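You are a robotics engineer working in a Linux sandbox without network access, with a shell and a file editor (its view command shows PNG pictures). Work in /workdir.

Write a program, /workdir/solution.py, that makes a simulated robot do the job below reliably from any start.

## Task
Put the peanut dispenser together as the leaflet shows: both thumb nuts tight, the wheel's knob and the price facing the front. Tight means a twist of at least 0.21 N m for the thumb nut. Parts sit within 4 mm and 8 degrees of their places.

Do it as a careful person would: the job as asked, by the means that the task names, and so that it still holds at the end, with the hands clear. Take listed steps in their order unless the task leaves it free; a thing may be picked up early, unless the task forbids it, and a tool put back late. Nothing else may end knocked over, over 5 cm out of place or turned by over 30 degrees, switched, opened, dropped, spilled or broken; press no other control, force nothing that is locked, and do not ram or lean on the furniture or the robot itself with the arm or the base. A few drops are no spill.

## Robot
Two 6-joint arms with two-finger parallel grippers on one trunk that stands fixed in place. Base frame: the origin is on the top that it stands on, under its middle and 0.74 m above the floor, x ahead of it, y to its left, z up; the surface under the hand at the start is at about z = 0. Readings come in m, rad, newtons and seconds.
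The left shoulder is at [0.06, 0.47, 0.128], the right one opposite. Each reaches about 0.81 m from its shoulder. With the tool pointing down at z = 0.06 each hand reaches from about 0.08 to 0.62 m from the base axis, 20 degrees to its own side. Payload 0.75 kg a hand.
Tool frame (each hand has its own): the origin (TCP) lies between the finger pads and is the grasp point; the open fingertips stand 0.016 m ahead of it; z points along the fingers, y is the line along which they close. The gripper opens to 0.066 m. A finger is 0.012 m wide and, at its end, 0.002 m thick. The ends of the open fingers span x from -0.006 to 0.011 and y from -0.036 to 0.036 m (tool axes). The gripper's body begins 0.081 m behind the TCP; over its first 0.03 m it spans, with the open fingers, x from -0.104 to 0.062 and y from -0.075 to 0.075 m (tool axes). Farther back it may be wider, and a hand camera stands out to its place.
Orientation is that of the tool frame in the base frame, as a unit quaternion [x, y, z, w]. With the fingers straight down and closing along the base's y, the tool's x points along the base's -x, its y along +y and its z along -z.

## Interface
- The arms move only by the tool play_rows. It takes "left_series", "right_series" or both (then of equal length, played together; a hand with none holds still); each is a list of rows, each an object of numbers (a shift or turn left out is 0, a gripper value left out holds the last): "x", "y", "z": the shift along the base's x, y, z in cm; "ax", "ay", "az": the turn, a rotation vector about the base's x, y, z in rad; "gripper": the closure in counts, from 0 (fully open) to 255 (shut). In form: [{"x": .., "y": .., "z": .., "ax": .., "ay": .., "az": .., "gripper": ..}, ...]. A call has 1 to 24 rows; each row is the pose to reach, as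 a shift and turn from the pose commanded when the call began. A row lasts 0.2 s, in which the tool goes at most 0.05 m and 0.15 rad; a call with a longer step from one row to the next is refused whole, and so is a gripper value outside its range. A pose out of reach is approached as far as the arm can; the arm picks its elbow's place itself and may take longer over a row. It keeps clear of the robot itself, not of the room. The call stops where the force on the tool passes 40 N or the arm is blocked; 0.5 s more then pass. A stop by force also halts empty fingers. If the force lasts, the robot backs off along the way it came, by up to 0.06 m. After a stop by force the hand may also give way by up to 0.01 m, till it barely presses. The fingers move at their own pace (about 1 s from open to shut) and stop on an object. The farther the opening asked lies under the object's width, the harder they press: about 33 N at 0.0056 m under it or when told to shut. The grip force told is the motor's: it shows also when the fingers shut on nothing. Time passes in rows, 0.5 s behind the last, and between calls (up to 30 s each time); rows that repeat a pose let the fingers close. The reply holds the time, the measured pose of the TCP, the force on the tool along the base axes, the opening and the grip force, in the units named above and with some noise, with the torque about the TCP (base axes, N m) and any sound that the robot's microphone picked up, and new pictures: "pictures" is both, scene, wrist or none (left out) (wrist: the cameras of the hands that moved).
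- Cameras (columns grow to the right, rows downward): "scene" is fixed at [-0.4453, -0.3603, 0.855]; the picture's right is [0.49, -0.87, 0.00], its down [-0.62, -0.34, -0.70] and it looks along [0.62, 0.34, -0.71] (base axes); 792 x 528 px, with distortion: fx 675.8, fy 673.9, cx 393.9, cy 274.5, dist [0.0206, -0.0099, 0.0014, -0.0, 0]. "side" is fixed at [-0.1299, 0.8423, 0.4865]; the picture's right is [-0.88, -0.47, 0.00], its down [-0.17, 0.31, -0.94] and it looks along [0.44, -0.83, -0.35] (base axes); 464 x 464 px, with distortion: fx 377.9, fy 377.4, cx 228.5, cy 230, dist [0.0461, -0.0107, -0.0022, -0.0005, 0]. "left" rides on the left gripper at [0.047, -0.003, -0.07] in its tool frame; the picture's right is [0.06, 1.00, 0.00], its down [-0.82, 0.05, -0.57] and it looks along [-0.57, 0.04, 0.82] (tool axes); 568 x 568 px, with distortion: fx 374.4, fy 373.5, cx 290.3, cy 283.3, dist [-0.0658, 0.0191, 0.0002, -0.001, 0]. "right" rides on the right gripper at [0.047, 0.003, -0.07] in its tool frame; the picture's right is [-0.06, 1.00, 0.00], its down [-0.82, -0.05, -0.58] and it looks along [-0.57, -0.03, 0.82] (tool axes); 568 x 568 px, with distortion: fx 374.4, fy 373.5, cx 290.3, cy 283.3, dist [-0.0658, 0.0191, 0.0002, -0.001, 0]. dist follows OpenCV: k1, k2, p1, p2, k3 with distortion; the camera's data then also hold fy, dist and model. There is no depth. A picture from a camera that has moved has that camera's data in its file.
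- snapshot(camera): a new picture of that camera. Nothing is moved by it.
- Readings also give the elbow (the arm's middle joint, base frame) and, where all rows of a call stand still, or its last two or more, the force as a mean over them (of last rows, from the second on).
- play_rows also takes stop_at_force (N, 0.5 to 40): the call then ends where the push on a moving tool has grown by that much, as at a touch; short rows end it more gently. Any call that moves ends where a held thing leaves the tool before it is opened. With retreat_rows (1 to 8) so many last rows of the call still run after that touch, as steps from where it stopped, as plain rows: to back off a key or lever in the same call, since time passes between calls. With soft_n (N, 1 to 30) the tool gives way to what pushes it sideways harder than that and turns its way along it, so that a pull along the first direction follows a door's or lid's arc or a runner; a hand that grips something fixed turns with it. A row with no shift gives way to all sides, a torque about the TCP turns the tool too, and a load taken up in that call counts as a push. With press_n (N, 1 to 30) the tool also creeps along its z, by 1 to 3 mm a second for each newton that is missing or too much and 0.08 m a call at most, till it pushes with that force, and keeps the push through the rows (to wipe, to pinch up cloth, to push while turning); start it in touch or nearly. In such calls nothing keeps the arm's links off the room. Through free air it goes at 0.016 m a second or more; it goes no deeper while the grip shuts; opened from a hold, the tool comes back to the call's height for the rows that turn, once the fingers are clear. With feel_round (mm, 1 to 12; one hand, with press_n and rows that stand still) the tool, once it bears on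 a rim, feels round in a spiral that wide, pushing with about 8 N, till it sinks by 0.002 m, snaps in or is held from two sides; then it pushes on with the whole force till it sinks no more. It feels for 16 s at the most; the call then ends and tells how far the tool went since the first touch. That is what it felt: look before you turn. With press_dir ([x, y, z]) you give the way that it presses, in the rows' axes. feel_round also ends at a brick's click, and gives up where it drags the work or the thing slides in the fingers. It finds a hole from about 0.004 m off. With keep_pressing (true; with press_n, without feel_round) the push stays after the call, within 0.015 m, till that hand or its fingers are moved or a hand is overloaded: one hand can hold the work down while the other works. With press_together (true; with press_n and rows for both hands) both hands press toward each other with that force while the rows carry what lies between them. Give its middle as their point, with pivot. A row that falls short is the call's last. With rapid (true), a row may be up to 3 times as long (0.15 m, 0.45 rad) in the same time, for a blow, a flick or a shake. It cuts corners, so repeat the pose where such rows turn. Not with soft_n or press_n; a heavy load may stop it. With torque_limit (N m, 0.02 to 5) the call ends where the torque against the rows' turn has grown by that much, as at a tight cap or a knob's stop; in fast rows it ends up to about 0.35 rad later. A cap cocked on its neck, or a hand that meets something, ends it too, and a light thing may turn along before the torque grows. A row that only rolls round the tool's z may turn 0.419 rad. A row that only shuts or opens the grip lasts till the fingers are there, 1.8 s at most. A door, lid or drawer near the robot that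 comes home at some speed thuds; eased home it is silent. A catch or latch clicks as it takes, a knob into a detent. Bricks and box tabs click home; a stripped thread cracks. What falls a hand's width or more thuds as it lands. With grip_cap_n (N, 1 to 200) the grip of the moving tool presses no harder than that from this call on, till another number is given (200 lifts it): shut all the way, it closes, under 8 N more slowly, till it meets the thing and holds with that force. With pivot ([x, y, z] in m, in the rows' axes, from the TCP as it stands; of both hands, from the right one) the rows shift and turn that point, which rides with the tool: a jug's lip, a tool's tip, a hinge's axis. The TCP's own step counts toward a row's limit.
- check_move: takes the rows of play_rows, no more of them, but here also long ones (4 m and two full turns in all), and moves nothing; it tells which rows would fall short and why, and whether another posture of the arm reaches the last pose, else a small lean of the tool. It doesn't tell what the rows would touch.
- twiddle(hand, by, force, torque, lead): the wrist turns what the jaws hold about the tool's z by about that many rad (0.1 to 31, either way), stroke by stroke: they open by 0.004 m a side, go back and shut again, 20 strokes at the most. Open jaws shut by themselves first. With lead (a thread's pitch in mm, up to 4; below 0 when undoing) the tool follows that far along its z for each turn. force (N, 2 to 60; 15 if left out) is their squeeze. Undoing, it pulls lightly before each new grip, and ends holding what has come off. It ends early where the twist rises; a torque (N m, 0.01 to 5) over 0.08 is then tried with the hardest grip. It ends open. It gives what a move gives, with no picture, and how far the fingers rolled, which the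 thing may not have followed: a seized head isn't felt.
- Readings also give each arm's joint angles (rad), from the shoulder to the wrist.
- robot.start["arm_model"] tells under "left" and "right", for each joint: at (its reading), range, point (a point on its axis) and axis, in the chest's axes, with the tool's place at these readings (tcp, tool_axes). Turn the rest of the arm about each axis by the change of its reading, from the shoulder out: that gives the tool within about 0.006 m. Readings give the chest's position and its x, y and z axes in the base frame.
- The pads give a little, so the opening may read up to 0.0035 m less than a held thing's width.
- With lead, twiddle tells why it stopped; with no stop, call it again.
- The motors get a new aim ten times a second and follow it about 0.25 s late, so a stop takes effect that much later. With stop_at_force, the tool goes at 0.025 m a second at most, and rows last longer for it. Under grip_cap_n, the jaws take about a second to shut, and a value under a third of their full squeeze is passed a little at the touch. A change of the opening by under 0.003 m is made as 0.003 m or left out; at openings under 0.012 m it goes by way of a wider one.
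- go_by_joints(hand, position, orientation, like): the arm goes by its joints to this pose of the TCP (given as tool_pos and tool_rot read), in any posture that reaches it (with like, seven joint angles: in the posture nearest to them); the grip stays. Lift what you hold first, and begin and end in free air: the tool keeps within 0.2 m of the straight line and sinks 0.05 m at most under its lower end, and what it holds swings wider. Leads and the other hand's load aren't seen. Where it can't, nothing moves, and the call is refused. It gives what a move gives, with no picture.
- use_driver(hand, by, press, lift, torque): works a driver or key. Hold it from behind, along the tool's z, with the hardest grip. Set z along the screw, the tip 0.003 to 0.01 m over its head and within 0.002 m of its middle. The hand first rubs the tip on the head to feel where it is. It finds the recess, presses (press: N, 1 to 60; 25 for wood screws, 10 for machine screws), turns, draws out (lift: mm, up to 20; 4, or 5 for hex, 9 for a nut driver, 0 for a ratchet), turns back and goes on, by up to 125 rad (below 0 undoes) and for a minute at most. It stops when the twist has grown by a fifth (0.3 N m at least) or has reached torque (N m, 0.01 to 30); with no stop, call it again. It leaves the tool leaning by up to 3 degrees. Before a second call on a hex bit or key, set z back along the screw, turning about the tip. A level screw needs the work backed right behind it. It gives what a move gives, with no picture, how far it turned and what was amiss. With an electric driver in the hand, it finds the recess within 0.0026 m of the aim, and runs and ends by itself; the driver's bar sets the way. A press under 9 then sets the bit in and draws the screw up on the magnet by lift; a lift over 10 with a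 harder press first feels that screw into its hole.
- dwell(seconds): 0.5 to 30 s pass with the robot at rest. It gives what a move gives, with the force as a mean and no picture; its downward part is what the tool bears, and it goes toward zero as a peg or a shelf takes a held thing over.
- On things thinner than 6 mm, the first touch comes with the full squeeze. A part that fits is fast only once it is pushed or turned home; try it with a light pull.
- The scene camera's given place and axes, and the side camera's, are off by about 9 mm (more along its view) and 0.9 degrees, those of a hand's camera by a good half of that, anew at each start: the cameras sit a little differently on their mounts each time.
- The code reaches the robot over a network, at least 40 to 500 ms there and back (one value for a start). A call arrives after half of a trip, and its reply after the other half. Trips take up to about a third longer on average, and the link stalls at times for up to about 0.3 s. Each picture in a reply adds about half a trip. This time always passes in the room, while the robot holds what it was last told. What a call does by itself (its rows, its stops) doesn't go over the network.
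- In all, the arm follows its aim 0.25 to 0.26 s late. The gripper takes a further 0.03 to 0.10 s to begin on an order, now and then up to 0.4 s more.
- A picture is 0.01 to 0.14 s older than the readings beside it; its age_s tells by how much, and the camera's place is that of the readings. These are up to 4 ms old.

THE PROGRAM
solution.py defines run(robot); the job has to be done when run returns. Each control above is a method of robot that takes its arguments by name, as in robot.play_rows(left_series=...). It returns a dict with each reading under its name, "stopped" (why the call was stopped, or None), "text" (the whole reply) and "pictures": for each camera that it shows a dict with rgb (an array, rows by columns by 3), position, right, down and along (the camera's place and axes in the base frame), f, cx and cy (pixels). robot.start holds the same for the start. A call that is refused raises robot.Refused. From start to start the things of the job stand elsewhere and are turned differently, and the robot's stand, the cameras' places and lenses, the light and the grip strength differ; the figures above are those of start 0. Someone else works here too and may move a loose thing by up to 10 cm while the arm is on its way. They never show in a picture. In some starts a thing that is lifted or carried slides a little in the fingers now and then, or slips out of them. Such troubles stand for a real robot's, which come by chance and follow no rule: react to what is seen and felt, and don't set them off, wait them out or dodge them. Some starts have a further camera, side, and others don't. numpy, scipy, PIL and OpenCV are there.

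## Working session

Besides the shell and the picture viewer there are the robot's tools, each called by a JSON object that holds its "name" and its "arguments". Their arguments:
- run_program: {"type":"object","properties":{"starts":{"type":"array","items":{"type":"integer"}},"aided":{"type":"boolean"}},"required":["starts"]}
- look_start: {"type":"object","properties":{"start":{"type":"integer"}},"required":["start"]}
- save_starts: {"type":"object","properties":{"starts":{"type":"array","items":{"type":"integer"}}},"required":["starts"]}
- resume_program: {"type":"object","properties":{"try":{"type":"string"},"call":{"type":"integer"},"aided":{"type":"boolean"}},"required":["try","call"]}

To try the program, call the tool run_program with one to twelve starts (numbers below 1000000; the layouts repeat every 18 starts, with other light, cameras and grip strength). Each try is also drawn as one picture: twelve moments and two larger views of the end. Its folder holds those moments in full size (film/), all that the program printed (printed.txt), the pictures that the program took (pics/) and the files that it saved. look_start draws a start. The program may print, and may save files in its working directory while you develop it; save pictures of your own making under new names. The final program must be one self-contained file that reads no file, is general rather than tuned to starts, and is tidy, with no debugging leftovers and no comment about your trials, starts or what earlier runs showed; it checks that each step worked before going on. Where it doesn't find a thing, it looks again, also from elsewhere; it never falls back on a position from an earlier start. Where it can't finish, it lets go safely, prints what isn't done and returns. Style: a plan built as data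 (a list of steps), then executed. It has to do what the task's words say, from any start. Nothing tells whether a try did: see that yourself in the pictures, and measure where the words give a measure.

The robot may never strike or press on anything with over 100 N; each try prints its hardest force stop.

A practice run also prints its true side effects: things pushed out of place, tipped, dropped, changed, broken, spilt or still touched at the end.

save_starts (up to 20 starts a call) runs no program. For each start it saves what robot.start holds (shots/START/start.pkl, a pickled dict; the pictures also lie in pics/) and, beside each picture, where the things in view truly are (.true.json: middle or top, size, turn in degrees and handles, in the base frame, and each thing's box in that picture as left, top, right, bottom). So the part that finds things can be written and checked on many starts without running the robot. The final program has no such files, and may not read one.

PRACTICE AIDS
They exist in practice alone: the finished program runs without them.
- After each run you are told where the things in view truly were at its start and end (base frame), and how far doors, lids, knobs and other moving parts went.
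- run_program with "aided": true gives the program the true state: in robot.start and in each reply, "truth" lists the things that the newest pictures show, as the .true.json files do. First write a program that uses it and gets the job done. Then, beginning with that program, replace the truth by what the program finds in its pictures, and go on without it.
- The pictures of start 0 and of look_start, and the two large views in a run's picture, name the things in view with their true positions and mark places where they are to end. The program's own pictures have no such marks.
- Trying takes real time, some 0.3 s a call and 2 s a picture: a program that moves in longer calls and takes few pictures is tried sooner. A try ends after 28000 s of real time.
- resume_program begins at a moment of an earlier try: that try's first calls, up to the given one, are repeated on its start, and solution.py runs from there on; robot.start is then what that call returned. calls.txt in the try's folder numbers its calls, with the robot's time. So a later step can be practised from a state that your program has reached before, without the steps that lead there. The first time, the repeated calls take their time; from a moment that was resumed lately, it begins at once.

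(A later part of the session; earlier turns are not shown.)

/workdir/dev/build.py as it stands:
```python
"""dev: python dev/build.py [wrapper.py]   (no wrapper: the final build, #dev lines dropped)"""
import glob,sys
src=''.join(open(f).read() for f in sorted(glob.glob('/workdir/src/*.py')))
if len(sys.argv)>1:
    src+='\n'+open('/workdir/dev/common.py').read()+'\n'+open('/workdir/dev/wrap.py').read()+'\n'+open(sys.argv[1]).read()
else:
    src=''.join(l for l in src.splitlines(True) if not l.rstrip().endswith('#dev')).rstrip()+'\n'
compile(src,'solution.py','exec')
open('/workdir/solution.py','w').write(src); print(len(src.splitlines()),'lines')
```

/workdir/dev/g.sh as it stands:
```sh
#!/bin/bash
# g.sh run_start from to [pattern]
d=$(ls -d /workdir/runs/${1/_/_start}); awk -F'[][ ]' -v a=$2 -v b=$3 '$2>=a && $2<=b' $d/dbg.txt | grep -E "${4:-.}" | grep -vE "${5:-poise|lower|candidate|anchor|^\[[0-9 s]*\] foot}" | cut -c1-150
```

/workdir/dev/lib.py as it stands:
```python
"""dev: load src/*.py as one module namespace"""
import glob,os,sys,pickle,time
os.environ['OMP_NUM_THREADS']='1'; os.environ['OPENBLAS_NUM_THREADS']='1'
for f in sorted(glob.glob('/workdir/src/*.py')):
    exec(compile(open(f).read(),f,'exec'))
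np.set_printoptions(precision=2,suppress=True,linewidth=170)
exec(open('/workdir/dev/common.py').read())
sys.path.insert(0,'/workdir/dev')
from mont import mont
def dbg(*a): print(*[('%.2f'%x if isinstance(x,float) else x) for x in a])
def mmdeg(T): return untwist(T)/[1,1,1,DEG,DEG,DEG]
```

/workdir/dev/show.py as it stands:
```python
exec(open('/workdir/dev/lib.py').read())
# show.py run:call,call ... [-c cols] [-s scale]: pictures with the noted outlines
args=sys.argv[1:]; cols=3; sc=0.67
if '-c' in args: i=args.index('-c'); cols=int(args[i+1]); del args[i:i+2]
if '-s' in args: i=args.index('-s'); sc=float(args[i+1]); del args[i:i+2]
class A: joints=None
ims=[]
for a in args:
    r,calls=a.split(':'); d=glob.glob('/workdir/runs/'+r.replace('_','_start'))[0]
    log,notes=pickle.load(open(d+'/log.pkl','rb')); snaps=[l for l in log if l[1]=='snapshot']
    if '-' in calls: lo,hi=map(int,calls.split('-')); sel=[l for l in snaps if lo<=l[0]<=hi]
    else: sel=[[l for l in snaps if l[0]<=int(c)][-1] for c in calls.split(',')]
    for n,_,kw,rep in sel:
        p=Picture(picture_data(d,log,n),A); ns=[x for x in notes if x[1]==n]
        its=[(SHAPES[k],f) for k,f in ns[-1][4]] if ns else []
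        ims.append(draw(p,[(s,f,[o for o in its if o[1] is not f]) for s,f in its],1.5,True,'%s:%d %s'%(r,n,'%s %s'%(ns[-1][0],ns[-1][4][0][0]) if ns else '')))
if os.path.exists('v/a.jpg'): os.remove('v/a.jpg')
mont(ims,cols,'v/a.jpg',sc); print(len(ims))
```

```bash
cd /workdir; cp solution.py /tmp/solution_exp.py; python dev/build.py; for s in 37 41 70 72 67 71; do echo == $s; grep -n "VARIANT" -A100000 runs/027_start$s/dbg.txt | grep -E "VARIANT|FETCH|ATTEMPT|TROUBLE|DONE|gripped|infeas" | cut -c1-170 | head -42; done
```

```text
2004 lines
== 37
302:[172 333s] VARIANT (90, 270) (30, 40, 50, -30, -40, -50) False
303-[172 333s] FETCH plate plate left tilt 30 [0.82] None
319-[186 365s] gripped 59.00 24.40 [ 0.03  0.   -0.52 -0.   -0.    0.  ]
338-[197 382s] ATTEMPT plate [0. 0.] [0.58 0.41 8.12] 3.62 q2 1.58
348-[202 388s] ATTEMPT plate [-0.25 -0.25] [ 0.96  0.82 10.75] 6.25 q2 1.59
363-[212 401s] ATTEMPT plate [-0.25 -0.25] [-0.53 -0.66  3.98] -0.52 q2 1.59
375-[224 415s] DONE
376:[224 415s] VARIANT (270,) (30,) True
377-[224 415s] FETCH plate plate left tilt 30 [0.97] None
394-[237 433s] gripped 59.00 25.00 [ 0.31 -0.   -1.48  0.    0.01 -0.  ]
422-[257 460s] ATTEMPT plate [0. 0.] [ 0.92  0.41 10.07] 5.57 q2 1.59
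442-[272 479s] ATTEMPT plate [-0.25  0.  ] [0.72 0.22 9.48] 4.98 q2 1.59
451-[276 484s] ATTEMPT plate [-0.25  0.  ] [0.48 0.36 9.52] 5.02 q2 1.58
471-[292 505s] ATTEMPT plate [-0.5  -0.25] [-1.13 -0.78  4.69] 0.19 q2 1.60
482-[303 518s] DONE
483:[303 518s] VARIANT (270,) (40,) False
484-[303 518s] FETCH plate plate left tilt 40 [1.0, 3.5] None
507-[322 545s] gripped 59.00 24.70 [ 0.94  0.   -0.75  0.    0.02 -0.  ]
534-[341 571s] ATTEMPT plate [0. 0.] [ 0.67 -0.15  8.1 ] 3.60 q2 1.64
547-[349 581s] ATTEMPT plate [-0.25  0.  ] [-0.62 -0.23  3.62] -0.88 q2 1.65
558-[360 594s] DONE
559:[360 594s] VARIANT (90,) (-40, -50) False
560-[360 594s] FETCH plate plate left tilt -40 [1.0, 3.5] None
582-[379 627s] gripped 59.00 25.30 [-0.27 -0.   -0.39 -0.   -0.01 -0.  ]
610-[399 654s] ATTEMPT plate [0. 0.] [-0.23  0.23  3.54] -0.96 q2 1.62
620-[405 661s] TROUBLE the plate has shifted too far in the fingers
638-    try: job.do(step); dbg('DONE')
654-    dbg('TROUBLE',e); job.clear_hands()
== 41
337:[210 349s] VARIANT (90, 270) (30, 40, 50, -30, -40, -50) False
338-[210 349s] FETCH plate plate left tilt 30 [0.82] None
356-[226 380s] gripped 58.80 33.00 [ 0.34 -0.   -1.28 -0.    0.    0.  ]
376-[238 397s] ATTEMPT plate [0. 0.] [ 1.05  0.15 12.36] 7.86 q2 1.60
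385-[242 400s] ATTEMPT plate [-0.25  0.  ] [ 0.55  0.25 12.57] 8.07 q2 1.59
397-[249 407s] ATTEMPT plate [-0.5  0. ] [ 0.11 -0.21  5.33] 0.83 q2 1.59
417-[261 420s] ATTEMPT plate [-0.75  0.  ] [-0.77 -0.27  4.97] 0.47 q2 1.60
444-[281 441s] ATTEMPT plate [-0.5   0.75] [ 0.56  7.88 14.19] 9.69 q2 1.59
464-[297 459s] ATTEMPT plate [-0.5   0.75] [ 1.28  1.14 13.24] 8.74 q2 1.59
475-[303 465s] ATTEMPT plate [-0.5   0.75] [ 1.02  0.57 12.73] 8.23 q2 1.59
497-[321 485s] ATTEMPT plate [-0.5   0.75] [ 0.44  1.36 13.04] 8.54 q2 1.58
509-[328 492s] ATTEMPT plate [-0.75  0.5 ] [0.51 1.03 5.59] 1.09 q2 1.59
536-[348 514s] ATTEMPT plate [ 0. -1.] [ 0.34  0.63 13.08] 8.58 q2 1.59
557-[365 534s] ATTEMPT plate [ 0.   -1.25] [-0.44 -0.32  4.85] 0.35 q2 1.60
584-[385 556s] ATTEMPT plate [ 0.25 -1.25] [ 3.9  -0.66 13.6 ] 9.10 q2 1.60
604-[401 574s] ATTEMPT plate [ 0.25 -1.25] [ 1.7  -3.26 14.28] 9.78 q2 1.60
624-[417 591s] ATTEMPT plate [ 0.25 -1.25] [-1.07 -0.2   5.88] 1.38 q2 1.60
651-[437 613s] ATTEMPT plate [ 0.5  -1.25] [ 1.03  0.34 12.66] 8.16 q2 1.59
671-[453 631s] ATTEMPT plate [ 0.5  -1.25] [ 3.64 -3.75 14.62] 10.12 q2 1.60
691-[469 649s] ATTEMPT plate [ 0.5  -1.25] [ 1.65  0.46 13.22] 8.72 q2 1.60
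711-[485 666s] ATTEMPT plate [ 0.5  -1.25] [ 1.82 -0.08 12.62] 8.12 q2 1.60
731-[501 685s] ATTEMPT plate [ 0.25 -1.25] [-1.1  -0.09  6.76] 2.26 q2 1.61
751-[517 704s] ATTEMPT plate [ 0.25 -1.25] [-1.12 -0.23  6.07] 1.57 q2 1.61
771-[533 722s] ATTEMPT plate [ 0.25 -1.5 ] [ 2.21 -2.26 14.15] 9.65 q2 1.60
795-[553 745s] ATTEMPT plate [ 0.25 -1.5 ] [-0.71 -1.03  5.3 ] 0.80 q2 1.59
822-[573 766s] ATTEMPT plate [ 0.5  -1.25] [ 0.52  0.38 12.21] 7.71 q2 1.59
842-[589 784s] ATTEMPT plate [ 0.5  -1.25] [ 0.36  0.51 12.27] 7.77 q2 1.59
843-[589 784s] TROUBLE the plate does not go in
858:[611 815s] VARIANT (270,) (30,) True
859-[611 815s] FETCH plate plate left tilt 30 [1.34, 3.37] None
881-[630 836s] gripped 58.80 32.50 [-0.24  0.   -1.34  0.   -0.   -0.  ]
915-[658 874s] ATTEMPT plate [0. 0.] [ 0.26 -0.3   4.84] 0.34 q2 1.60
939-[674 890s] ATTEMPT plate [-0.25  0.25] [-0.1   0.39  5.28] 0.78 q2 1.61
959-[686 902s] ATTEMPT plate [-0.5  -0.25] [-0.6  -0.29  4.83] 0.33 q2 1.61
988-[708 926s] ATTEMPT plate [0.75 0.5 ] [ 1.36  1.79 13.37] 8.87 q2 1.59
1008-[724 944s] ATTEMPT plate [0.75 0.  ] [-0.91 -0.03  4.52] 0.02 q2 1.62
1035-[744 966s] ATTEMPT plate [1. 0.] [ 4.51  0.63 12.81] 8.31 q2 1.60
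1055-[760 984s] ATTEMPT plate [1. 0.] [ 2.72  0.58 13.03] 8.53 q2 1.60
1071-[771 996s] ATTEMPT plate [1. 0.] [ 1.67  0.41 12.8 ] 8.30 q2 1.61
1091-[787 1014s] ATTEMPT plate [ 0.5  -0.75] [ 3.74 -2.92 13.99] 9.49 q2 1.61
1111-[803 1032s] ATTEMPT plate [ 0.5  -0.75] [ 2.35 -0.26 12.77] 8.27 q2 1.60
1131-[819 1049s] ATTEMPT plate [ 0.5 -1. ] [ 2.2  -0.6  12.76] 8.26 q2 1.60
== 70
284:[152 272s] VARIANT (90, 270) (30, 40, 50, -30, -40, -50) False
285-[152 272s] FETCH plate plate left tilt 30 [1.03, 3.07] None
305-[170 306s] gripped 58.90 32.90 [-1.05  0.   -0.06  0.    0.   -0.  ]
337-[195 338s] ATTEMPT plate [0. 0.] [-0.01 -0.33  5.61] 1.11 q2 1.35
357-[207 352s] ATTEMPT plate [0.   0.25] [ 0.04 -0.06  5.76] 1.26 q2 1.35
376-[218 364s] ATTEMPT plate [0.   0.75] [-0.6   0.51  5.12] 0.62 q2 1.36
408-[243 392s] ATTEMPT plate [0.75 0.5 ] [0.42 1.39 5.29] 0.79 q2 1.34
435-[263 415s] ATTEMPT plate [ 1.   -0.25] [ 3.85 -0.02 12.26] 7.76 q2 1.36
454-[277 432s] ATTEMPT plate [ 1.   -0.25] [ 1.84 -0.09 12.67] 8.17 q2 1.36
474-[293 451s] ATTEMPT plate [-0.25 -1.  ] [-0.17  2.44 12.37] 7.87 q2 1.35
495-[309 470s] ATTEMPT plate [-0.25 -1.  ] [ 0.15 -0.37  7.84] 3.34 q2 1.33
517-[327 492s] ATTEMPT plate [-1.   -0.75] [-0.73  0.63 12.68] 8.18 q2 1.32
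537-[343 511s] ATTEMPT plate [-0.75 -1.  ] [-3.18  7.91 13.72] 9.22 q2 1.32
557-[359 531s] ATTEMPT plate [-0.75 -1.  ] [ 0.98 -3.57 11.32] 6.82 q2 1.34
579-[377 552s] ATTEMPT plate [-0.75 -1.  ] [-1.32  0.18  4.72] 0.22 q2 1.34
592-[390 566s] DONE
593:[390 566s] VARIANT (270,) (30,) True
594-[390 566s] FETCH plate plate right tilt 30 [0.82] None
612-[405 599s] gripped 58.90 32.80 [-0.02 -0.   -0.68 -0.    0.01  0.  ]
639-[424 621s] ATTEMPT plate [0. 0.] [ 1.07 -1.32  3.67] -0.83 q2 1.61
658-[435 632s] ATTEMPT plate [0. 0.] [ 0.66 -0.48  3.6 ] -0.90 q2 1.61
688-[458 659s] ATTEMPT plate [-0.25  0.25] [ 0.34 -0.88  4.81] 0.31 q2 1.62
714-[476 679s] ATTEMPT plate [-0.25  0.25] [ 0.4  -1.58  8.16] 3.66 q2 1.62
731-[488 692s] ATTEMPT plate [-0.25  0.25] [-1.23  0.55 11.02] 6.52 q2 1.60
752-[505 712s] ATTEMPT plate [0.   0.25] [ 0.38 -1.58  6.35] 1.85 q2 1.63
772-[521 731s] ATTEMPT plate [0.   0.25] [ 0.48 -0.73  3.22] -1.28 q2 1.63
799-[541 754s] ATTEMPT plate [0.  0.5] [-0.83  1.94 11.1 ] 6.60 q2 1.62
819-[557 773s] ATTEMPT plate [0.  0.5] [-1.04  3.28 10.66] 6.16 q2 1.60
824-[558 773s] TROUBLE the plate has shifted too far in the fingers
837:[573 793s] VARIANT (270,) (40,) False
838-[573 793s] FETCH plate plate right tilt 40 [2.08, 4.58] None
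849-[581 803s] TROUBLE the plate is not where it was
850:[582 805s] VARIANT (90,) (-40, -50) False
986-[639 958s] TROUBLE the plate is not to be seen
987:[640 975s] VARIANT (270,) (30,) False
1094-[685 1090s] TROUBLE the plate is not to be seen
1095:[686 1107s] VARIANT (270,) (30,) True
1201-[731 1220s] TROUBLE the plate is not to be seen
1202:[732 1236s] VARIANT (270,) (40,) False
1339-[789 1387s] TROUBLE the plate is not to be seen
1340:[790 1405s] VARIANT (90,) (-40, -50) False
1447-[835 1521s] TROUBLE the plate is not to be seen
== 72
266:[141 298s] VARIANT (90, 270) (30, 40, 50, -30, -40, -50) False
267-[141 298s] FETCH plate plate left tilt 30 [0.93] None
286-[158 333s] gripped 58.90 28.30 [ 0.31  0.   -1.09  0.   -0.    0.  ]
317-[182 368s] ATTEMPT plate [0. 0.] [ 0.62  1.58 10.16] 5.66 q2 1.41
339-[199 392s] ATTEMPT plate [0. 0.] [-0.32  0.15  3.41] -1.09 q2 1.41
351-[211 407s] DONE
352:[211 407s] VARIANT (270,) (30,) True
353-[211 407s] FETCH plate plate right tilt 30 [0.78] None
377-[232 451s] gripped 58.90 28.00 [ 0.51 -0.   -0.26 -0.    0.01  0.  ]
397-[244 467s] ATTEMPT plate [0. 0.] [-0.07  0.12 10.19] 5.69 q2 1.57
418-[260 489s] ATTEMPT plate [ 0.   -0.25] [ 1.17 -0.62  3.81] -0.69 q2 1.57
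445-[280 516s] ATTEMPT plate [-0.25  0.  ] [-1.62  2.46 12.87] 8.37 q2 1.56
458-[288 526s] ATTEMPT plate [-0.25  0.  ] [-1.22  0.88 11.34] 6.84 q2 1.57
478-[304 548s] ATTEMPT plate [-0.25 -0.25] [-3.93 -0.59 13.18] 8.68 q2 1.57
498-[320 570s] ATTEMPT plate [-0.25 -0.25] [-2.09 -1.96 11.49] 6.99 q2 1.57
520-[338 594s] ATTEMPT plate [ 0.   -0.25] [-0.61  0.51 11.73] 7.23 q2 1.56
540-[354 616s] ATTEMPT plate [ 0.  -0.5] [-0.72 -2.42 12.05] 7.55 q2 1.59
560-[370 638s] ATTEMPT plate [ 0.  -0.5] [-0.76  2.32 12.42] 7.92 q2 1.59
580-[386 660s] ATTEMPT plate [ 0.  -0.5] [-1.13  0.85 12.48] 7.98 q2 1.57
600-[402 682s] ATTEMPT plate [ 0.  -0.5] [-2.15 -1.31 19.03] 14.53 q2 1.59
605-[403 682s] TROUBLE the plate has shifted too far in the fingers
619:[421 710s] VARIANT (270,) (40,) False
620-[421 710s] TROUBLE no hand can get at the plate
621:[422 712s] VARIANT (90,) (-40, -50) False
622-[422 712s] FETCH plate plate right tilt -40 [1.0] None
627-[426 723s] TROUBLE the plate is not where it was
628:[427 724s] VARIANT (270,) (30,) False
669-[445 780s] TROUBLE no hand can get at the plate
670:[446 788s] VARIANT (270,) (30,) True
671-[446 788s] TROUBLE no hand can get at the plate
672:[447 789s] VARIANT (270,) (40,) False
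673-[447 789s] TROUBLE no hand can get at the plate
674:[448 790s] VARIANT (90,) (-40, -50) False
675-[448 790s] TROUBLE no hand can get at the plate
676:[449 792s] VARIANT (270,) (30,) False
677-[449 792s] TROUBLE no hand can get at the plate
== 67
317:[178 315s] VARIANT (90, 270) (30, 40, 50, -30, -40, -50) False
318-[178 315s] FETCH plate plate left tilt 30 [1.1, 3.32] None
347-[206 365s] gripped 58.90 32.90 [-0.17  0.   -1.07  0.    0.    0.  ]
373-[225 394s] ATTEMPT plate [0. 0.] [-0.51 -0.52  4.44] -0.06 q2 2.02
391-[235 406s] ATTEMPT plate [0.25 0.25] [ 0.77  0.72 10.17] 5.67 q2 2.02
402-[241 413s] ATTEMPT plate [0. 0.] [-0.71 -0.34  3.49] -1.01 q2 2.03
430-[261 438s] ATTEMPT plate [0.25 0.  ] [ 0.57  0.35 10.22] 5.72 q2 2.02
453-[279 462s] ATTEMPT plate [ 0.5 -0.5] [-0.55 -0.25  3.76] -0.74 q2 2.03
464-[290 475s] DONE
465:[290 475s] VARIANT (270,) (30,) True
466-[290 475s] FETCH plate plate left tilt 30 [0.89] None
487-[307 498s] gripped 58.90 32.70 [ 0.45  0.   -1.02  0.    0.    0.  ]
515-[327 524s] ATTEMPT plate [0. 0.] [ 1.92  0.53 10.84] 6.34 q2 2.02
534-[341 542s] ATTEMPT plate [0. 0.] [-0.74 -0.63  4.94] 0.44 q2 2.03
565-[365 573s] ATTEMPT plate [0.25 0.  ] [ 1.06  0.24 10.3 ] 5.80 q2 2.02
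574-[369 577s] ATTEMPT plate [0.   0.25] [0.4  0.41 9.94] 5.44 q2 2.02
586-[376 586s] ATTEMPT plate [-0.25  0.  ] [-0.67  0.37  3.89] -0.61 q2 2.03
614-[397 612s] ATTEMPT plate [ 0.25 -0.75] [ 0.69  1.31 15.24] 10.74 q2 2.04
619-[398 612s] TROUBLE the plate has shifted too far in the fingers
631:[416 638s] VARIANT (270,) (40,) False
632-[416 638s] FETCH plate plate left tilt 40 [1.0, 3.5] None
653-[433 662s] gripped 0.00 25.80 [ 0.98 -0.   -0.48 -0.    0.01 -0.  ]
654-[433 662s] TROUBLE the fingers missed the plate
655:[438 670s] VARIANT (90,) (-40, -50) False
656-[438 670s] FETCH plate plate left tilt -40 [1.27, 3.77] None
667-[447 687s] TROUBLE the plate is not where it was
668:[448 689s] VARIANT (270,) (30,) False
701-[465 737s] TROUBLE no hand can get at the plate
702:[466 743s] VARIANT (270,) (30,) True
703-[466 743s] TROUBLE no hand can get at the plate
704:[467 744s] VARIANT (270,) (40,) False
705-[467 744s] TROUBLE no hand can get at the plate
706:[468 745s] VARIANT (90,) (-40, -50) False
707-[468 745s] TROUBLE no hand can get at the plate
708:[469 746s] VARIANT (270,) (30,) False
709-[469 746s] TROUBLE no hand can get at the plate
== 71
359:[222 384s] VARIANT (90, 270) (30, 40, 50, -30, -40, -50) False
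360-[222 384s] FETCH plate plate left tilt 30 [0.97] None
379-[239 416s] gripped 58.90 24.70 [ 0.95  0.   -1.94 -0.    0.   -0.  ]
400-[252 434s] ATTEMPT plate [0. 0.] [1.   0.11 9.75] 5.25 q2 1.38
411-[258 440s] ATTEMPT plate [-0.25  0.  ] [-0.69 -1.08  4.61] 0.11 q2 1.40
422-[269 452s] DONE
423:[269 452s] VARIANT (270,) (30,) True
424-[269 452s] FETCH plate plate right tilt 30 [0.92] None
447-[289 491s] gripped 59.00 24.80 [ 0.23  0.   -2.1  -0.    0.01  0.  ]
467-[301 505s] ATTEMPT plate [0. 0.] [-1.66  1.18  7.68] 3.18 q2 1.55
476-[305 509s] ATTEMPT plate [0. 0.] [ 1.48 -0.82  8.23] 3.73 q2 1.57
498-[323 530s] ATTEMPT plate [0. 0.] [0.59 0.04 3.8 ] -0.70 q2 1.56
509-[334 542s] DONE
510:[334 542s] VARIANT (270,) (40,) False
511-[334 542s] FETCH plate plate right tilt 40 [1.54, 4.04] None
531-[351 563s] gripped 58.90 24.60 [-0.31  0.    0.3  -0.    0.01 -0.  ]
547-[359 572s] ATTEMPT plate [0. 0.] [ 0.31 -0.54  4.87] 0.37 q2 1.60
556-[368 581s] DONE
557:[368 581s] VARIANT (90,) (-40, -50) False
558-[368 581s] FETCH plate plate right tilt -40 [1.0, 3.5] None
579-[387 612s] gripped 58.90 24.70 [-0.53  0.   -1.73 -0.   -0.   -0.  ]
604-[404 632s] ATTEMPT plate [0. 0.] [0.54 0.35 4.33] -0.17 q2 1.56
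629-[421 651s] ATTEMPT plate [-0.25 -0.25] [-0.72  0.48  7.14] 2.64 q2 1.58
653-[441 675s] ATTEMPT plate [ 0.  -0.5] [-0.62 -0.15  7.28] 2.78 q2 1.59
677-[461 699s] ATTEMPT plate [ 0.25 -0.5 ] [-0.59  0.15  7.85] 3.35 q2 1.59
703-[483 726s] ATTEMPT plate [ 0.5  -0.75] [ 0.19 -0.27  7.17] 2.67 q2 1.61
722-[497 743s] ATTEMPT plate [ 0.5 -1. ] [ 0.95 -0.82  4.67] 0.17 q2 1.59
772-[529 827s] TROUBLE not in its seat: the plate
773:[530 829s] VARIANT (270,) (30,) False
774-[530 829s] FETCH plate plate right tilt 30 [1.03, 3.28] None
779-[534 838s] TROUBLE the plate is not where it was
780:[538 843s] VARIANT (270,) (30,) True
823-[554 895s] TROUBLE no hand can get at the plate
824:[555 901s] VARIANT (270,) (40,) False
825-[555 901s] TROUBLE no hand can get at the plate
826:[556 902s] VARIANT (90,) (-40, -50) False
827-[556 902s] TROUBLE no hand can get at the plate
828:[557 903s] VARIANT (270,) (30,) False
829-[557 903s] TROUBLE no hand can get at the plate
```

```bash
cd /workdir && dev/g.sh 027_41 210 300 "" "poise" | cut -c1-150; python dev/show.py 027_41:230,239,250,262 -c 2 -s 1.0
```

```text
[210 349s]    track 0.77 666 [ 0.39 -0.34 -0.16 -0.04 -0.03  0.01]
[210 349s] placed bridge 0.70 572 0.45 -0.48 [ 0.33 -0.28 -0.77  0.04  0.19 -0.06]
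[210 349s] VARIANT (90, 270) (30, 40, 50, -30, -40, -50) False
[210 349s] FETCH plate plate left tilt 30 [0.82] None
[210 349s]    route 10767.90 -18.00 40.00 -18.00
[211 353s]       sweep 0.95 [-0.21  1.48 -1.44  4.13  3.72 -2.65]
[214 365s]       sweep 0.78 [ 0.45  3.12 -4.14 -0.89  1.23  0.47]
[215 368s]       sweep 3.20 [ 0.25  3.53  6.44  4.17 -8.37 -5.43]
[216 368s] take plate 0.83 [-1.05 -0.73  2.12  0.01  0.    0.48]
[218 370s] take plate 0.85 [ 0.35 -0.14  1.61  0.    0.03 -0.01]
[221 373s]       lower 10.68 [ 0.37 -0.18] [-1.04 12.77  0.    0.    0.    0.  ] [-1.2, 0.9, 1.9]
[222 374s]       lower 3.66 [0.52 0.5 ] [ 0.   15.96 -4.51  0.    0.    0.  ] [-5.7, 5.6, 0.2]
[223 376s]       lower -1.31 [0.46 0.58] [ 1.54  9.56 -2.55  0.    0.   -0.  ] [-6.3, 5.7, 1.3]
[225 378s]       lower -1.29 [-0.35  0.08] [0.  6.5 0.  0.  0.  0. ] [-1.9, 0.9, 2.2]
[226 380s] gripped 58.80 33.00 [ 0.34 -0.   -1.28 -0.    0.    0.  ]
[228 382s]    route 692.09 34.45 15.01 15.01
[229 385s]       sweep 1.94 [-1.88  4.74 -4.19 -3.39  0.99 -0.44]
[230 388s]       sweep 0.89 [ 0.48 -2.97  0.55 -1.82 -0.89  2.45]
[231 390s]       sweep 2.16 [ 3.83  2.81 -0.07  0.34 -2.82  3.16]
[232 390s]    in hand 0.94 94 [ 1.25  0.01 -2.13 -0.25 -0.    0.1 ]
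[232 390s]    track 0.71 680 [-0.2   0.11  0.95 -0.1   0.03 -0.18]
[232 390s] aim plate
[232 390s]    at [-0.16  1.89 33.22  0.01  0.04 -0.06]
[234 392s]    in hand 0.97 94 [ 0.21  0.   -0.34 -0.08 -0.   -0.02]
[234 392s]    track 0.69 591 [-0.02  0.18  0.15  0.03  0.    0.05]
[234 392s] aim plate
[234 392s]    at [ 0.62  0.67 13.51 -0.04 -0.54  0.17]
[236 394s]       lower 7.96 [-0.14  1.15] [0.   7.14 0.   0.   0.   0.  ] [-1.7, 8.3, 8.3]
[237 395s]       lower 7.96 [-0.14  1.05] [ 0.   10.14  0.    0.    0.    0.  ] [-2.8, 6.4, 12.2]
[238 397s]       lower 7.86 [-0.14  1.05] [ 0.   13.14  0.    0.    0.    0.  ] [-4.5, 7.3, 13.5]
[238 397s] ATTEMPT plate [0. 0.] [ 1.05  0.15 12.36] 7.86 q2 1.60
[239 397s]    in hand 0.98 94 [ 0.07 -0.   -0.12  0.02 -0.    0.  ]
[239 397s]    track 0.68 581 [-0.03 -0.17 -0.27 -0.01  0.06 -0.05]
[239 397s] aim plate
[239 397s]    at [ 0.87  0.18 12.77  0.37 -0.46  0.  ]
[240 398s]       lower 8.18 [-0.24  0.97] [0.   7.14 0.   0.   0.   0.  ] [-3.5, 10.6, 8.6]
[241 399s]       lower 8.18 [-0.24  0.97] [ 0.   10.15  0.    0.    0.    0.  ] [-2.0, 6.5, 10.7]
[242 400s]       lower 8.07 [-0.25  0.8 ] [ 0.   13.15  0.    0.    0.    0.  ] [-4.2, 11.1, 11.4]
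[242 400s] ATTEMPT plate [-0.25  0.  ] [ 0.55  0.25 12.57] 8.07 q2 1.59
[243 400s]    in hand 0.97 94 [ 0.04  0.   -0.06 -0.02 -0.   -0.  ]
[243 400s]    track 0.67 576 [ 0.05  0.06  0.04  0.04 -0.04  0.14]
[243 400s] aim plate
[243 400s]    at [ 0.61  0.22 12.6   0.44 -0.36  0.14]
[244 402s]       lower 8.01 [-0.21  1.11] [0.   7.15 0.   0.   0.   0.  ] [-2.5, 8.2, 8.8]
[245 403s]       lower 3.15 [0.42 0.61] [ 0.   10.15  0.    0.    0.    0.  ] [-0.6, -1.9, 3.2]
[246 404s]       lower 0.94 [0.32 0.27] [0.   6.43 0.   0.   0.   0.  ] [-1.8, 4.9, 3.6]
[247 405s]       lower 0.94 [0.32 0.37] [0.   1.91 0.   0.   0.   0.  ] [-0.9, 5.4, 4.4]
[248 406s]       lower 0.82 [0.38 0.37] [0.   4.91 0.   0.   0.   0.  ] [-1.1, 4.2, 7.5]
[249 407s]       lower 0.83 [0.21 0.61] [0.   7.67 0.   0.   0.   0.  ] [-3.7, 8.6, 8.2]
[249 407s] ATTEMPT plate [-0.5  0. ] [ 0.11 -0.21  5.33] 0.83 q2 1.59
[250 409s]       lower 6.03 [0.01 0.59] [ 0.    8.96 -2.69  0.    0.    0.  ] [-5.4, 15.4, 8.8]
[251 410s]       lower 6.13 [-0.1   0.52] [ 0.   10.67 -0.    0.    0.   -0.  ] [-5.0, 14.3, 10.1]
[252 411s]       lower 6.13 [-0.2   0.62] [ 0.  13.7 -0.   0.   0.  -0. ] [-6.0, 14.7, 10.6]
[253 411s]    in hand 0.97 94 [-0.15 -0.    0.3   0.02 -0.    0.02]
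[253 411s]    track 0.68 489 [-0.07 -0.16  0.01  0.01 -0.05 -0.17]
[253 411s] aim plate
[253 411s]    at [ 0.44  0.29  5.08  0.17  0.58 -0.05]
[254 411s]    in hand 0.97 94 [ 0.03 -0.   -0.06  0.    0.    0.01]
[254 411s]    track 0.69 488 [-0.03  0.01 -0.05  0.02 -0.08 -0.03]
[254 411s] aim plate
[254 411s]    at [ 0.45  0.31  5.2   0.09  0.57 -0.03]
[258 416s]       lower 1.49 [ 0.31 -0.04] [0.   7.16 0.   0.   0.   0.  ] [-1.8, 5.3, 1.9]
[259 417s]       lower 0.57 [ 0.26 -0.12] [0.   3.05 0.   0.   0.   0.  ] [-0.7, 3.1, 2.4]
[260 418s]       lower 0.57 [ 0.26 -0.02] [0.   1.17 0.   0.   0.   0.  ] [-0.8, -1.2, 3.7]
[261 420s]       lower 0.47 [ 0.27 -0.02] [0.   4.16 0.   0.   0.   0.  ] [-0.8, -1.5, 6.0]
[261 420s] ATTEMPT plate [-0.75  0.  ] [-0.77 -0.27  4.97] 0.47 q2 1.60
[262 421s]       lower 5.78 [-0.2   0.43] [ 0.   10.72 -5.61  0.    0.   -0.  ] [-4.4, 10.1, 5.8]
[263 422s]       lower 5.98 [-0.23  0.52] [-0.  10.9 -0.   0.   0.  -0. ] [-5.5, 13.0, 8.7]
[264 423s]       lower 6.00 [-0.31  0.46] [-0.   13.78 -0.    0.    0.    0.  ] [-5.7, 11.3, 12.8]
[265 423s]    in hand 0.97 94 [ 0.02  0.   -0.02 -0.01 -0.   -0.01]
[265 423s]    track 0.69 489 [-0.05 -0.02  0.14  0.04 -0.09  0.15]
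[265 423s] aim plate
[265 423s]    at [ 0.44  0.36  5.18 -0.    0.45  0.04]
[266 423s]    in hand 0.97 94 [-0.02 -0.    0.04  0.01  0.   -0.  ]
[266 423s]    track 0.69 490 [ 0.    0.    0.    0.02 -0.02 -0.  ]
[266 423s] aim plate
[266 423s]    at [ 0.44  0.36  5.13 -0.02  0.44  0.05]
[281 441s]       lower 9.69 [-7.12  1.11] [0.   7.11 0.   0.   0.   0.  ] [-3.3, 9.2, 4.5]
[281 441s] ATTEMPT plate [-0.5   0.75] [ 0.56  7.88 14.19] 9.69 q2 1.59
[282 441s]    in hand 0.97 93 [ 0.28  0.   -0.54  0.03 -0.   -0.07]
[282 441s]    track 0.67 644 [ 0.07  0.29 -0.09 -0.09  0.1  -0.06]
[282 441s] aim plate
[282 441s]    at [ 0.86  7.77 14.9   0.2  -0.88  0.64]
[297 459s]       lower 8.74 [-0.38  1.79] [0.   7.14 0.   0.   0.   0.  ] [-6.4, 9.8, 8.3]
[297 459s] ATTEMPT plate [-0.5   0.75] [ 1.28  1.14 13.24] 8.74 q2 1.59
[298 459s]    in hand 0.97 94 [-0.13  0.    0.36 -0.09 -0.    0.07]
[298 459s]    track 0.70 585 [ 0.46 -0.2   0.12 -0.02  0.07  0.01]
[298 459s] aim plate
[298 459s]    at [ 1.12  0.74 12.74 -0.1  -0.91  0.52]
4
```

View /workdir/v/a.jpg

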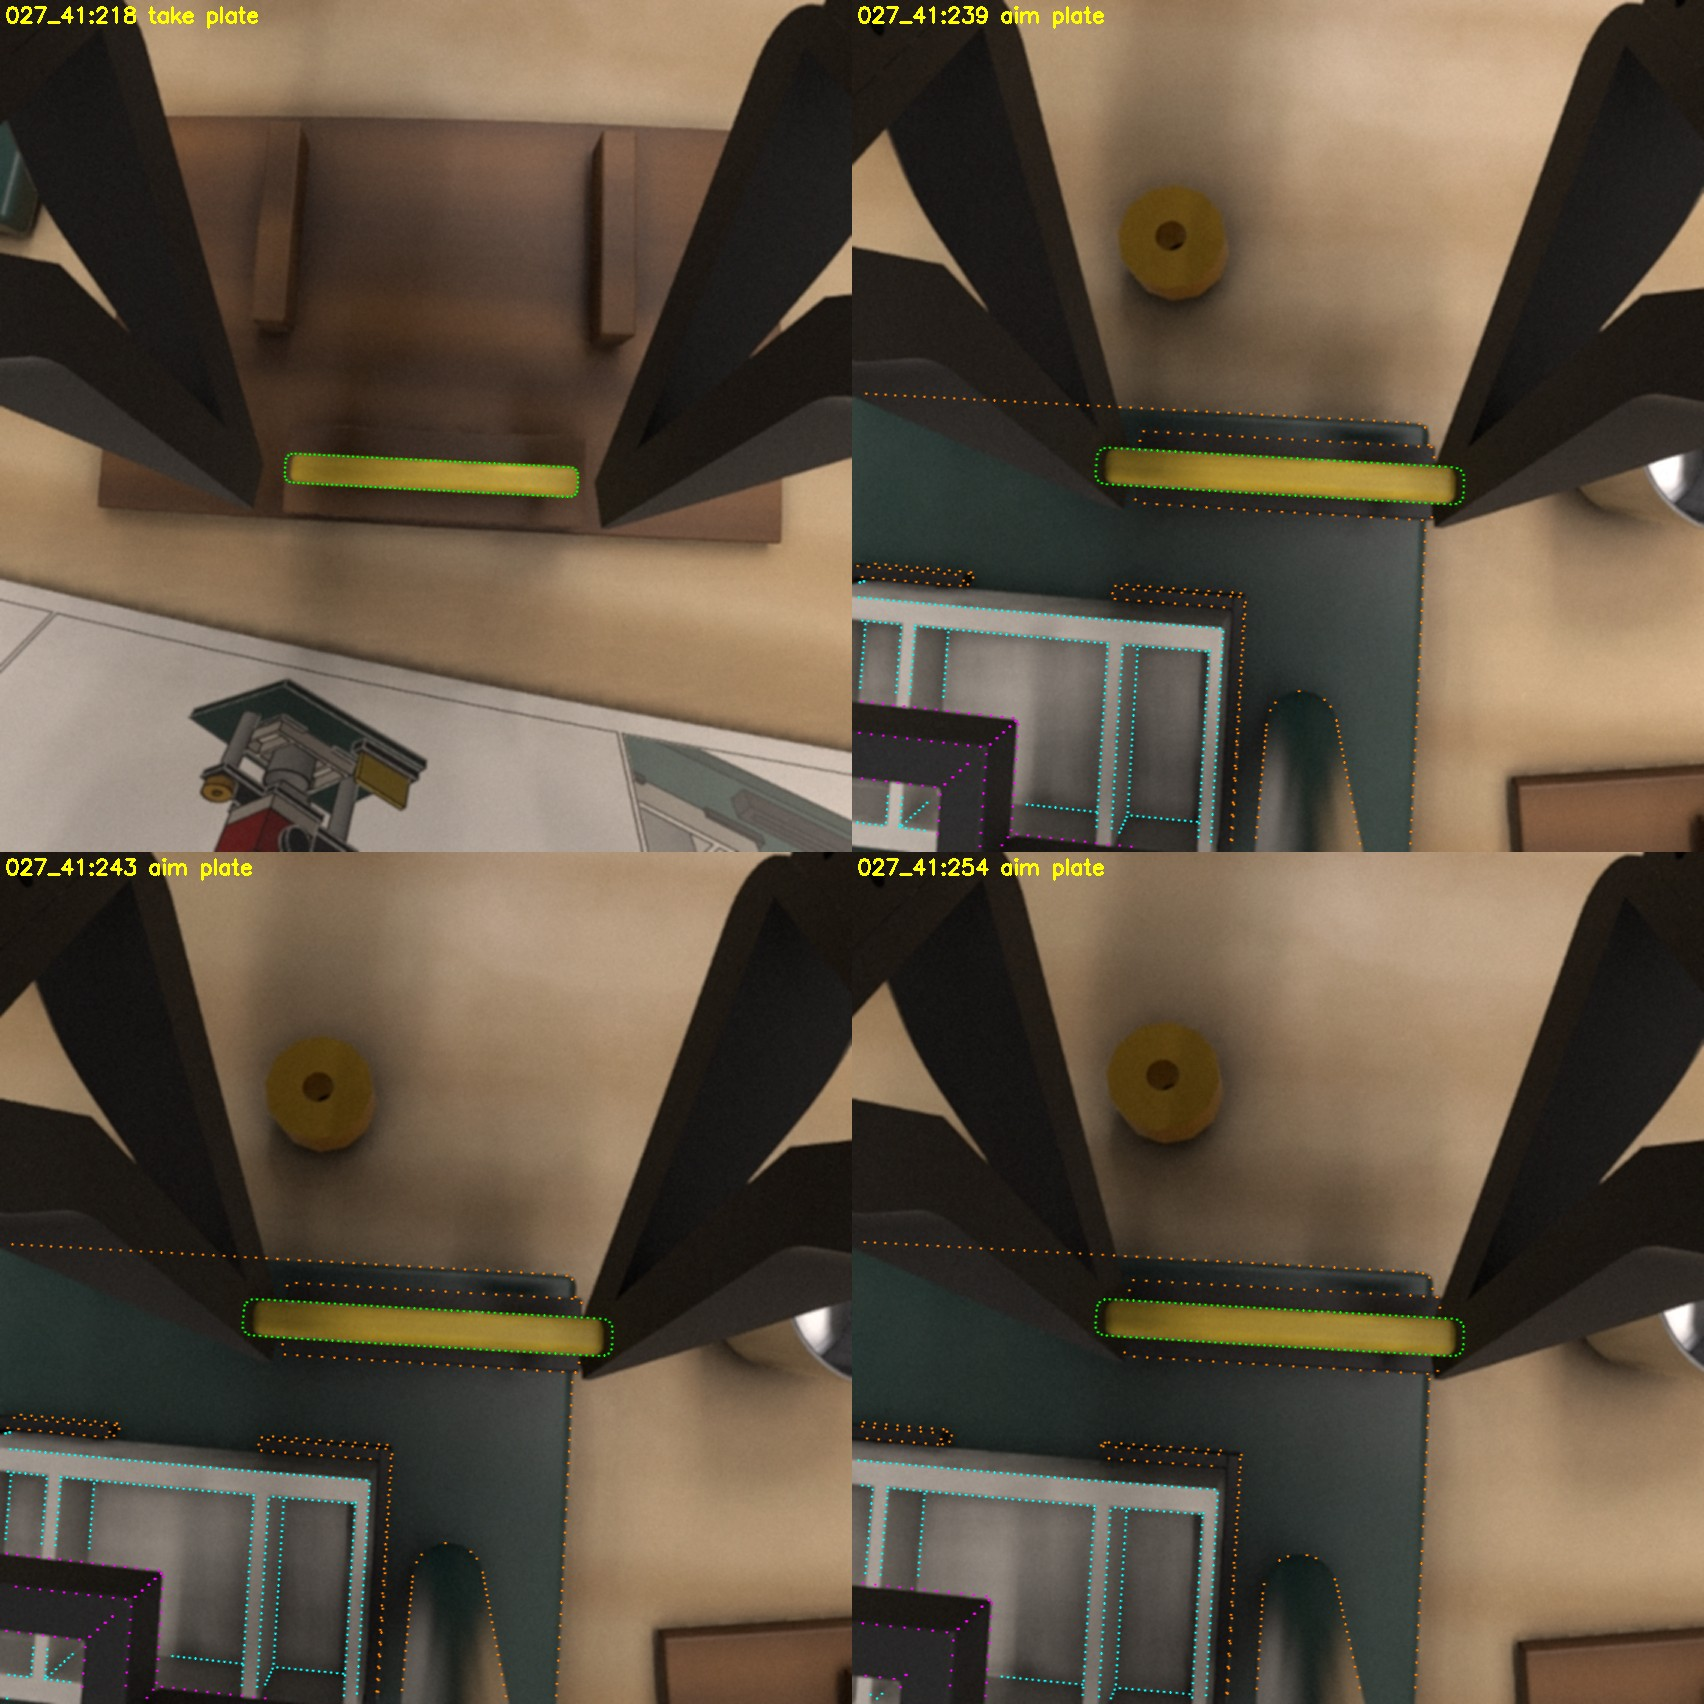

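```bash
cd /workdir && dev/g.sh 026_72 757 830 "take|in hand|  at |ATTEMPT|gripped" | cut -c1-150; dev/g.sh 026_70 700 800 "CHECK|take|in hand|  at |ATTEMPT|gripped" | head -20;  python dev/show.py 026_72:770,786,798 026_70:742,760,775 -c 3 -s 0.75
```

```text
[762 1515s] take plate 0.80 [-1.81 -0.87  0.59 -0.02  0.02 -0.24]
[764 1517s] take plate 0.84 [ 0.95  0.07  3.31 -0.01  0.17 -0.04]
[775 1534s] gripped 5.10 27.60 [ 0.53  0.    0.5  -0.   -0.    0.  ]
[780 1542s]    in hand 0.69 86 [-0.69 -0.03  4.18 -0.01  0.05  0.04]
[780 1542s]    at [ 1.89  2.78 27.6   0.29  0.05  0.24]
[785 1549s]    in hand 0.69 86 [-0.14  0.    0.12  0.01  0.03 -0.01]
[785 1549s]    at [ 1.22  0.36 13.68  0.18 -0.39  0.27]
[792 1560s] ATTEMPT plate [0. 0.] [ 0.87 -0.16  4.87] 0.37 q2 1.77
[796 1564s]    in hand 0.71 86 [ 0.2  -0.02 -0.28  0.02 -0.04 -0.04]
[796 1564s]    at [ 1.14  0.04  4.47 -0.25  0.23  0.54]
[797 1564s]    in hand 0.72 86 [ 0.08 -0.01 -0.07 -0.01 -0.    0.01]
[797 1564s]    at [ 1.17  0.13  4.61 -0.3   0.26  0.49]
[805 1577s] ATTEMPT plate [-0.25  0.  ] [-0.05 -0.37  5.96] 1.46 q2 1.77
[809 1581s]    in hand 0.73 86 [ 0.03  0.01 -0.04  0.01 -0.01 -0.02]
[809 1581s]    at [ 1.6   0.31  4.63 -0.55  0.34  0.24]
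[810 1581s]    in hand 0.72 86 [ 0.02 -0.   -0.   -0.01  0.    0.01]
[810 1581s]    at [ 1.64  0.31  4.66 -0.56  0.33  0.27]
[818 1594s] ATTEMPT plate [-0.25  0.5 ] [ 0.32 -0.05  5.56] 1.06 q2 1.77
[822 1598s]    in hand 0.70 85 [ 0.05  0.01  0.08 -0.02  0.02  0.03]
[822 1598s]    at [ 0.89  0.19  5.05 -0.29  0.3   0.69]
[823 1598s]    in hand 0.70 85 [-0.03 -0.    0.03 -0.02  0.    0.03]
[823 1598s]    at [ 0.88  0.22  4.96 -0.29  0.29  0.67]
[703 1266s] CHECKPOINT 10 plate call 703 real 2008s cpu 66s
[709 1284s] take plate 0.78 [ 0.63 -0.18  2.14 -0.   -0.07  0.69]
[711 1286s] take plate 0.76 [ 0.19 -0.02  0.1   0.   -0.26 -0.03]
[721 1300s] gripped 4.90 32.80 [ 1.09  0.   -0.05 -0.   -0.    0.  ]
[726 1308s]    in hand 0.61 81 [-0.48 -0.    1.09 -0.05  0.35  0.08]
[726 1308s]    at [-0.16 -2.77 27.54 -0.34  0.02 -0.38]
[732 1318s]    in hand 0.60 81 [ 0.01  0.01 -0.02  0.01  0.01 -0.02]
[732 1318s]    at [ 1.19  0.46 15.68  0.23 -0.63  0.53]
[741 1330s] ATTEMPT plate [0. 0.] [ 2.08  0.09 11.24] 6.74 q2 1.73
[742 1330s]    in hand 0.58 81 [ 0.   -0.01 -0.01  0.   -0.   -0.  ]
[742 1330s]    at [ 2.08  0.01 11.34  0.36 -0.34 -0.27]
[754 1345s] ATTEMPT plate [0. 0.] [-0.04 -0.25  4.83] 0.33 q2 1.74
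[760 1351s]    in hand 0.67 81 [ 1.33 -0.21 -4.92 -0.28 -0.32  0.38]
[760 1351s]    at [-0.66  0.28  5.45 -0.69  0.94 -0.65]
[761 1351s]    in hand 0.66 81 [-0.02  0.    0.08 -0.01  0.01  0.02]
[761 1351s]    at [-0.55  0.3   5.38 -0.77  0.98 -0.64]
[779 1375s] ATTEMPT plate [0.   0.25] [0.05 0.89 5.88] 1.38 q2 1.74
[783 1378s]    in hand 0.67 80 [-0.25 -0.03  0.62 -0.22  0.    0.37]
[783 1378s]    at [ 0.33  0.83  5.19 -0.13  0.33 -0.49]
[784 1378s]    in hand 0.67 80 [-0.01  0.    0.03 -0.    0.    0.  ]
6
```

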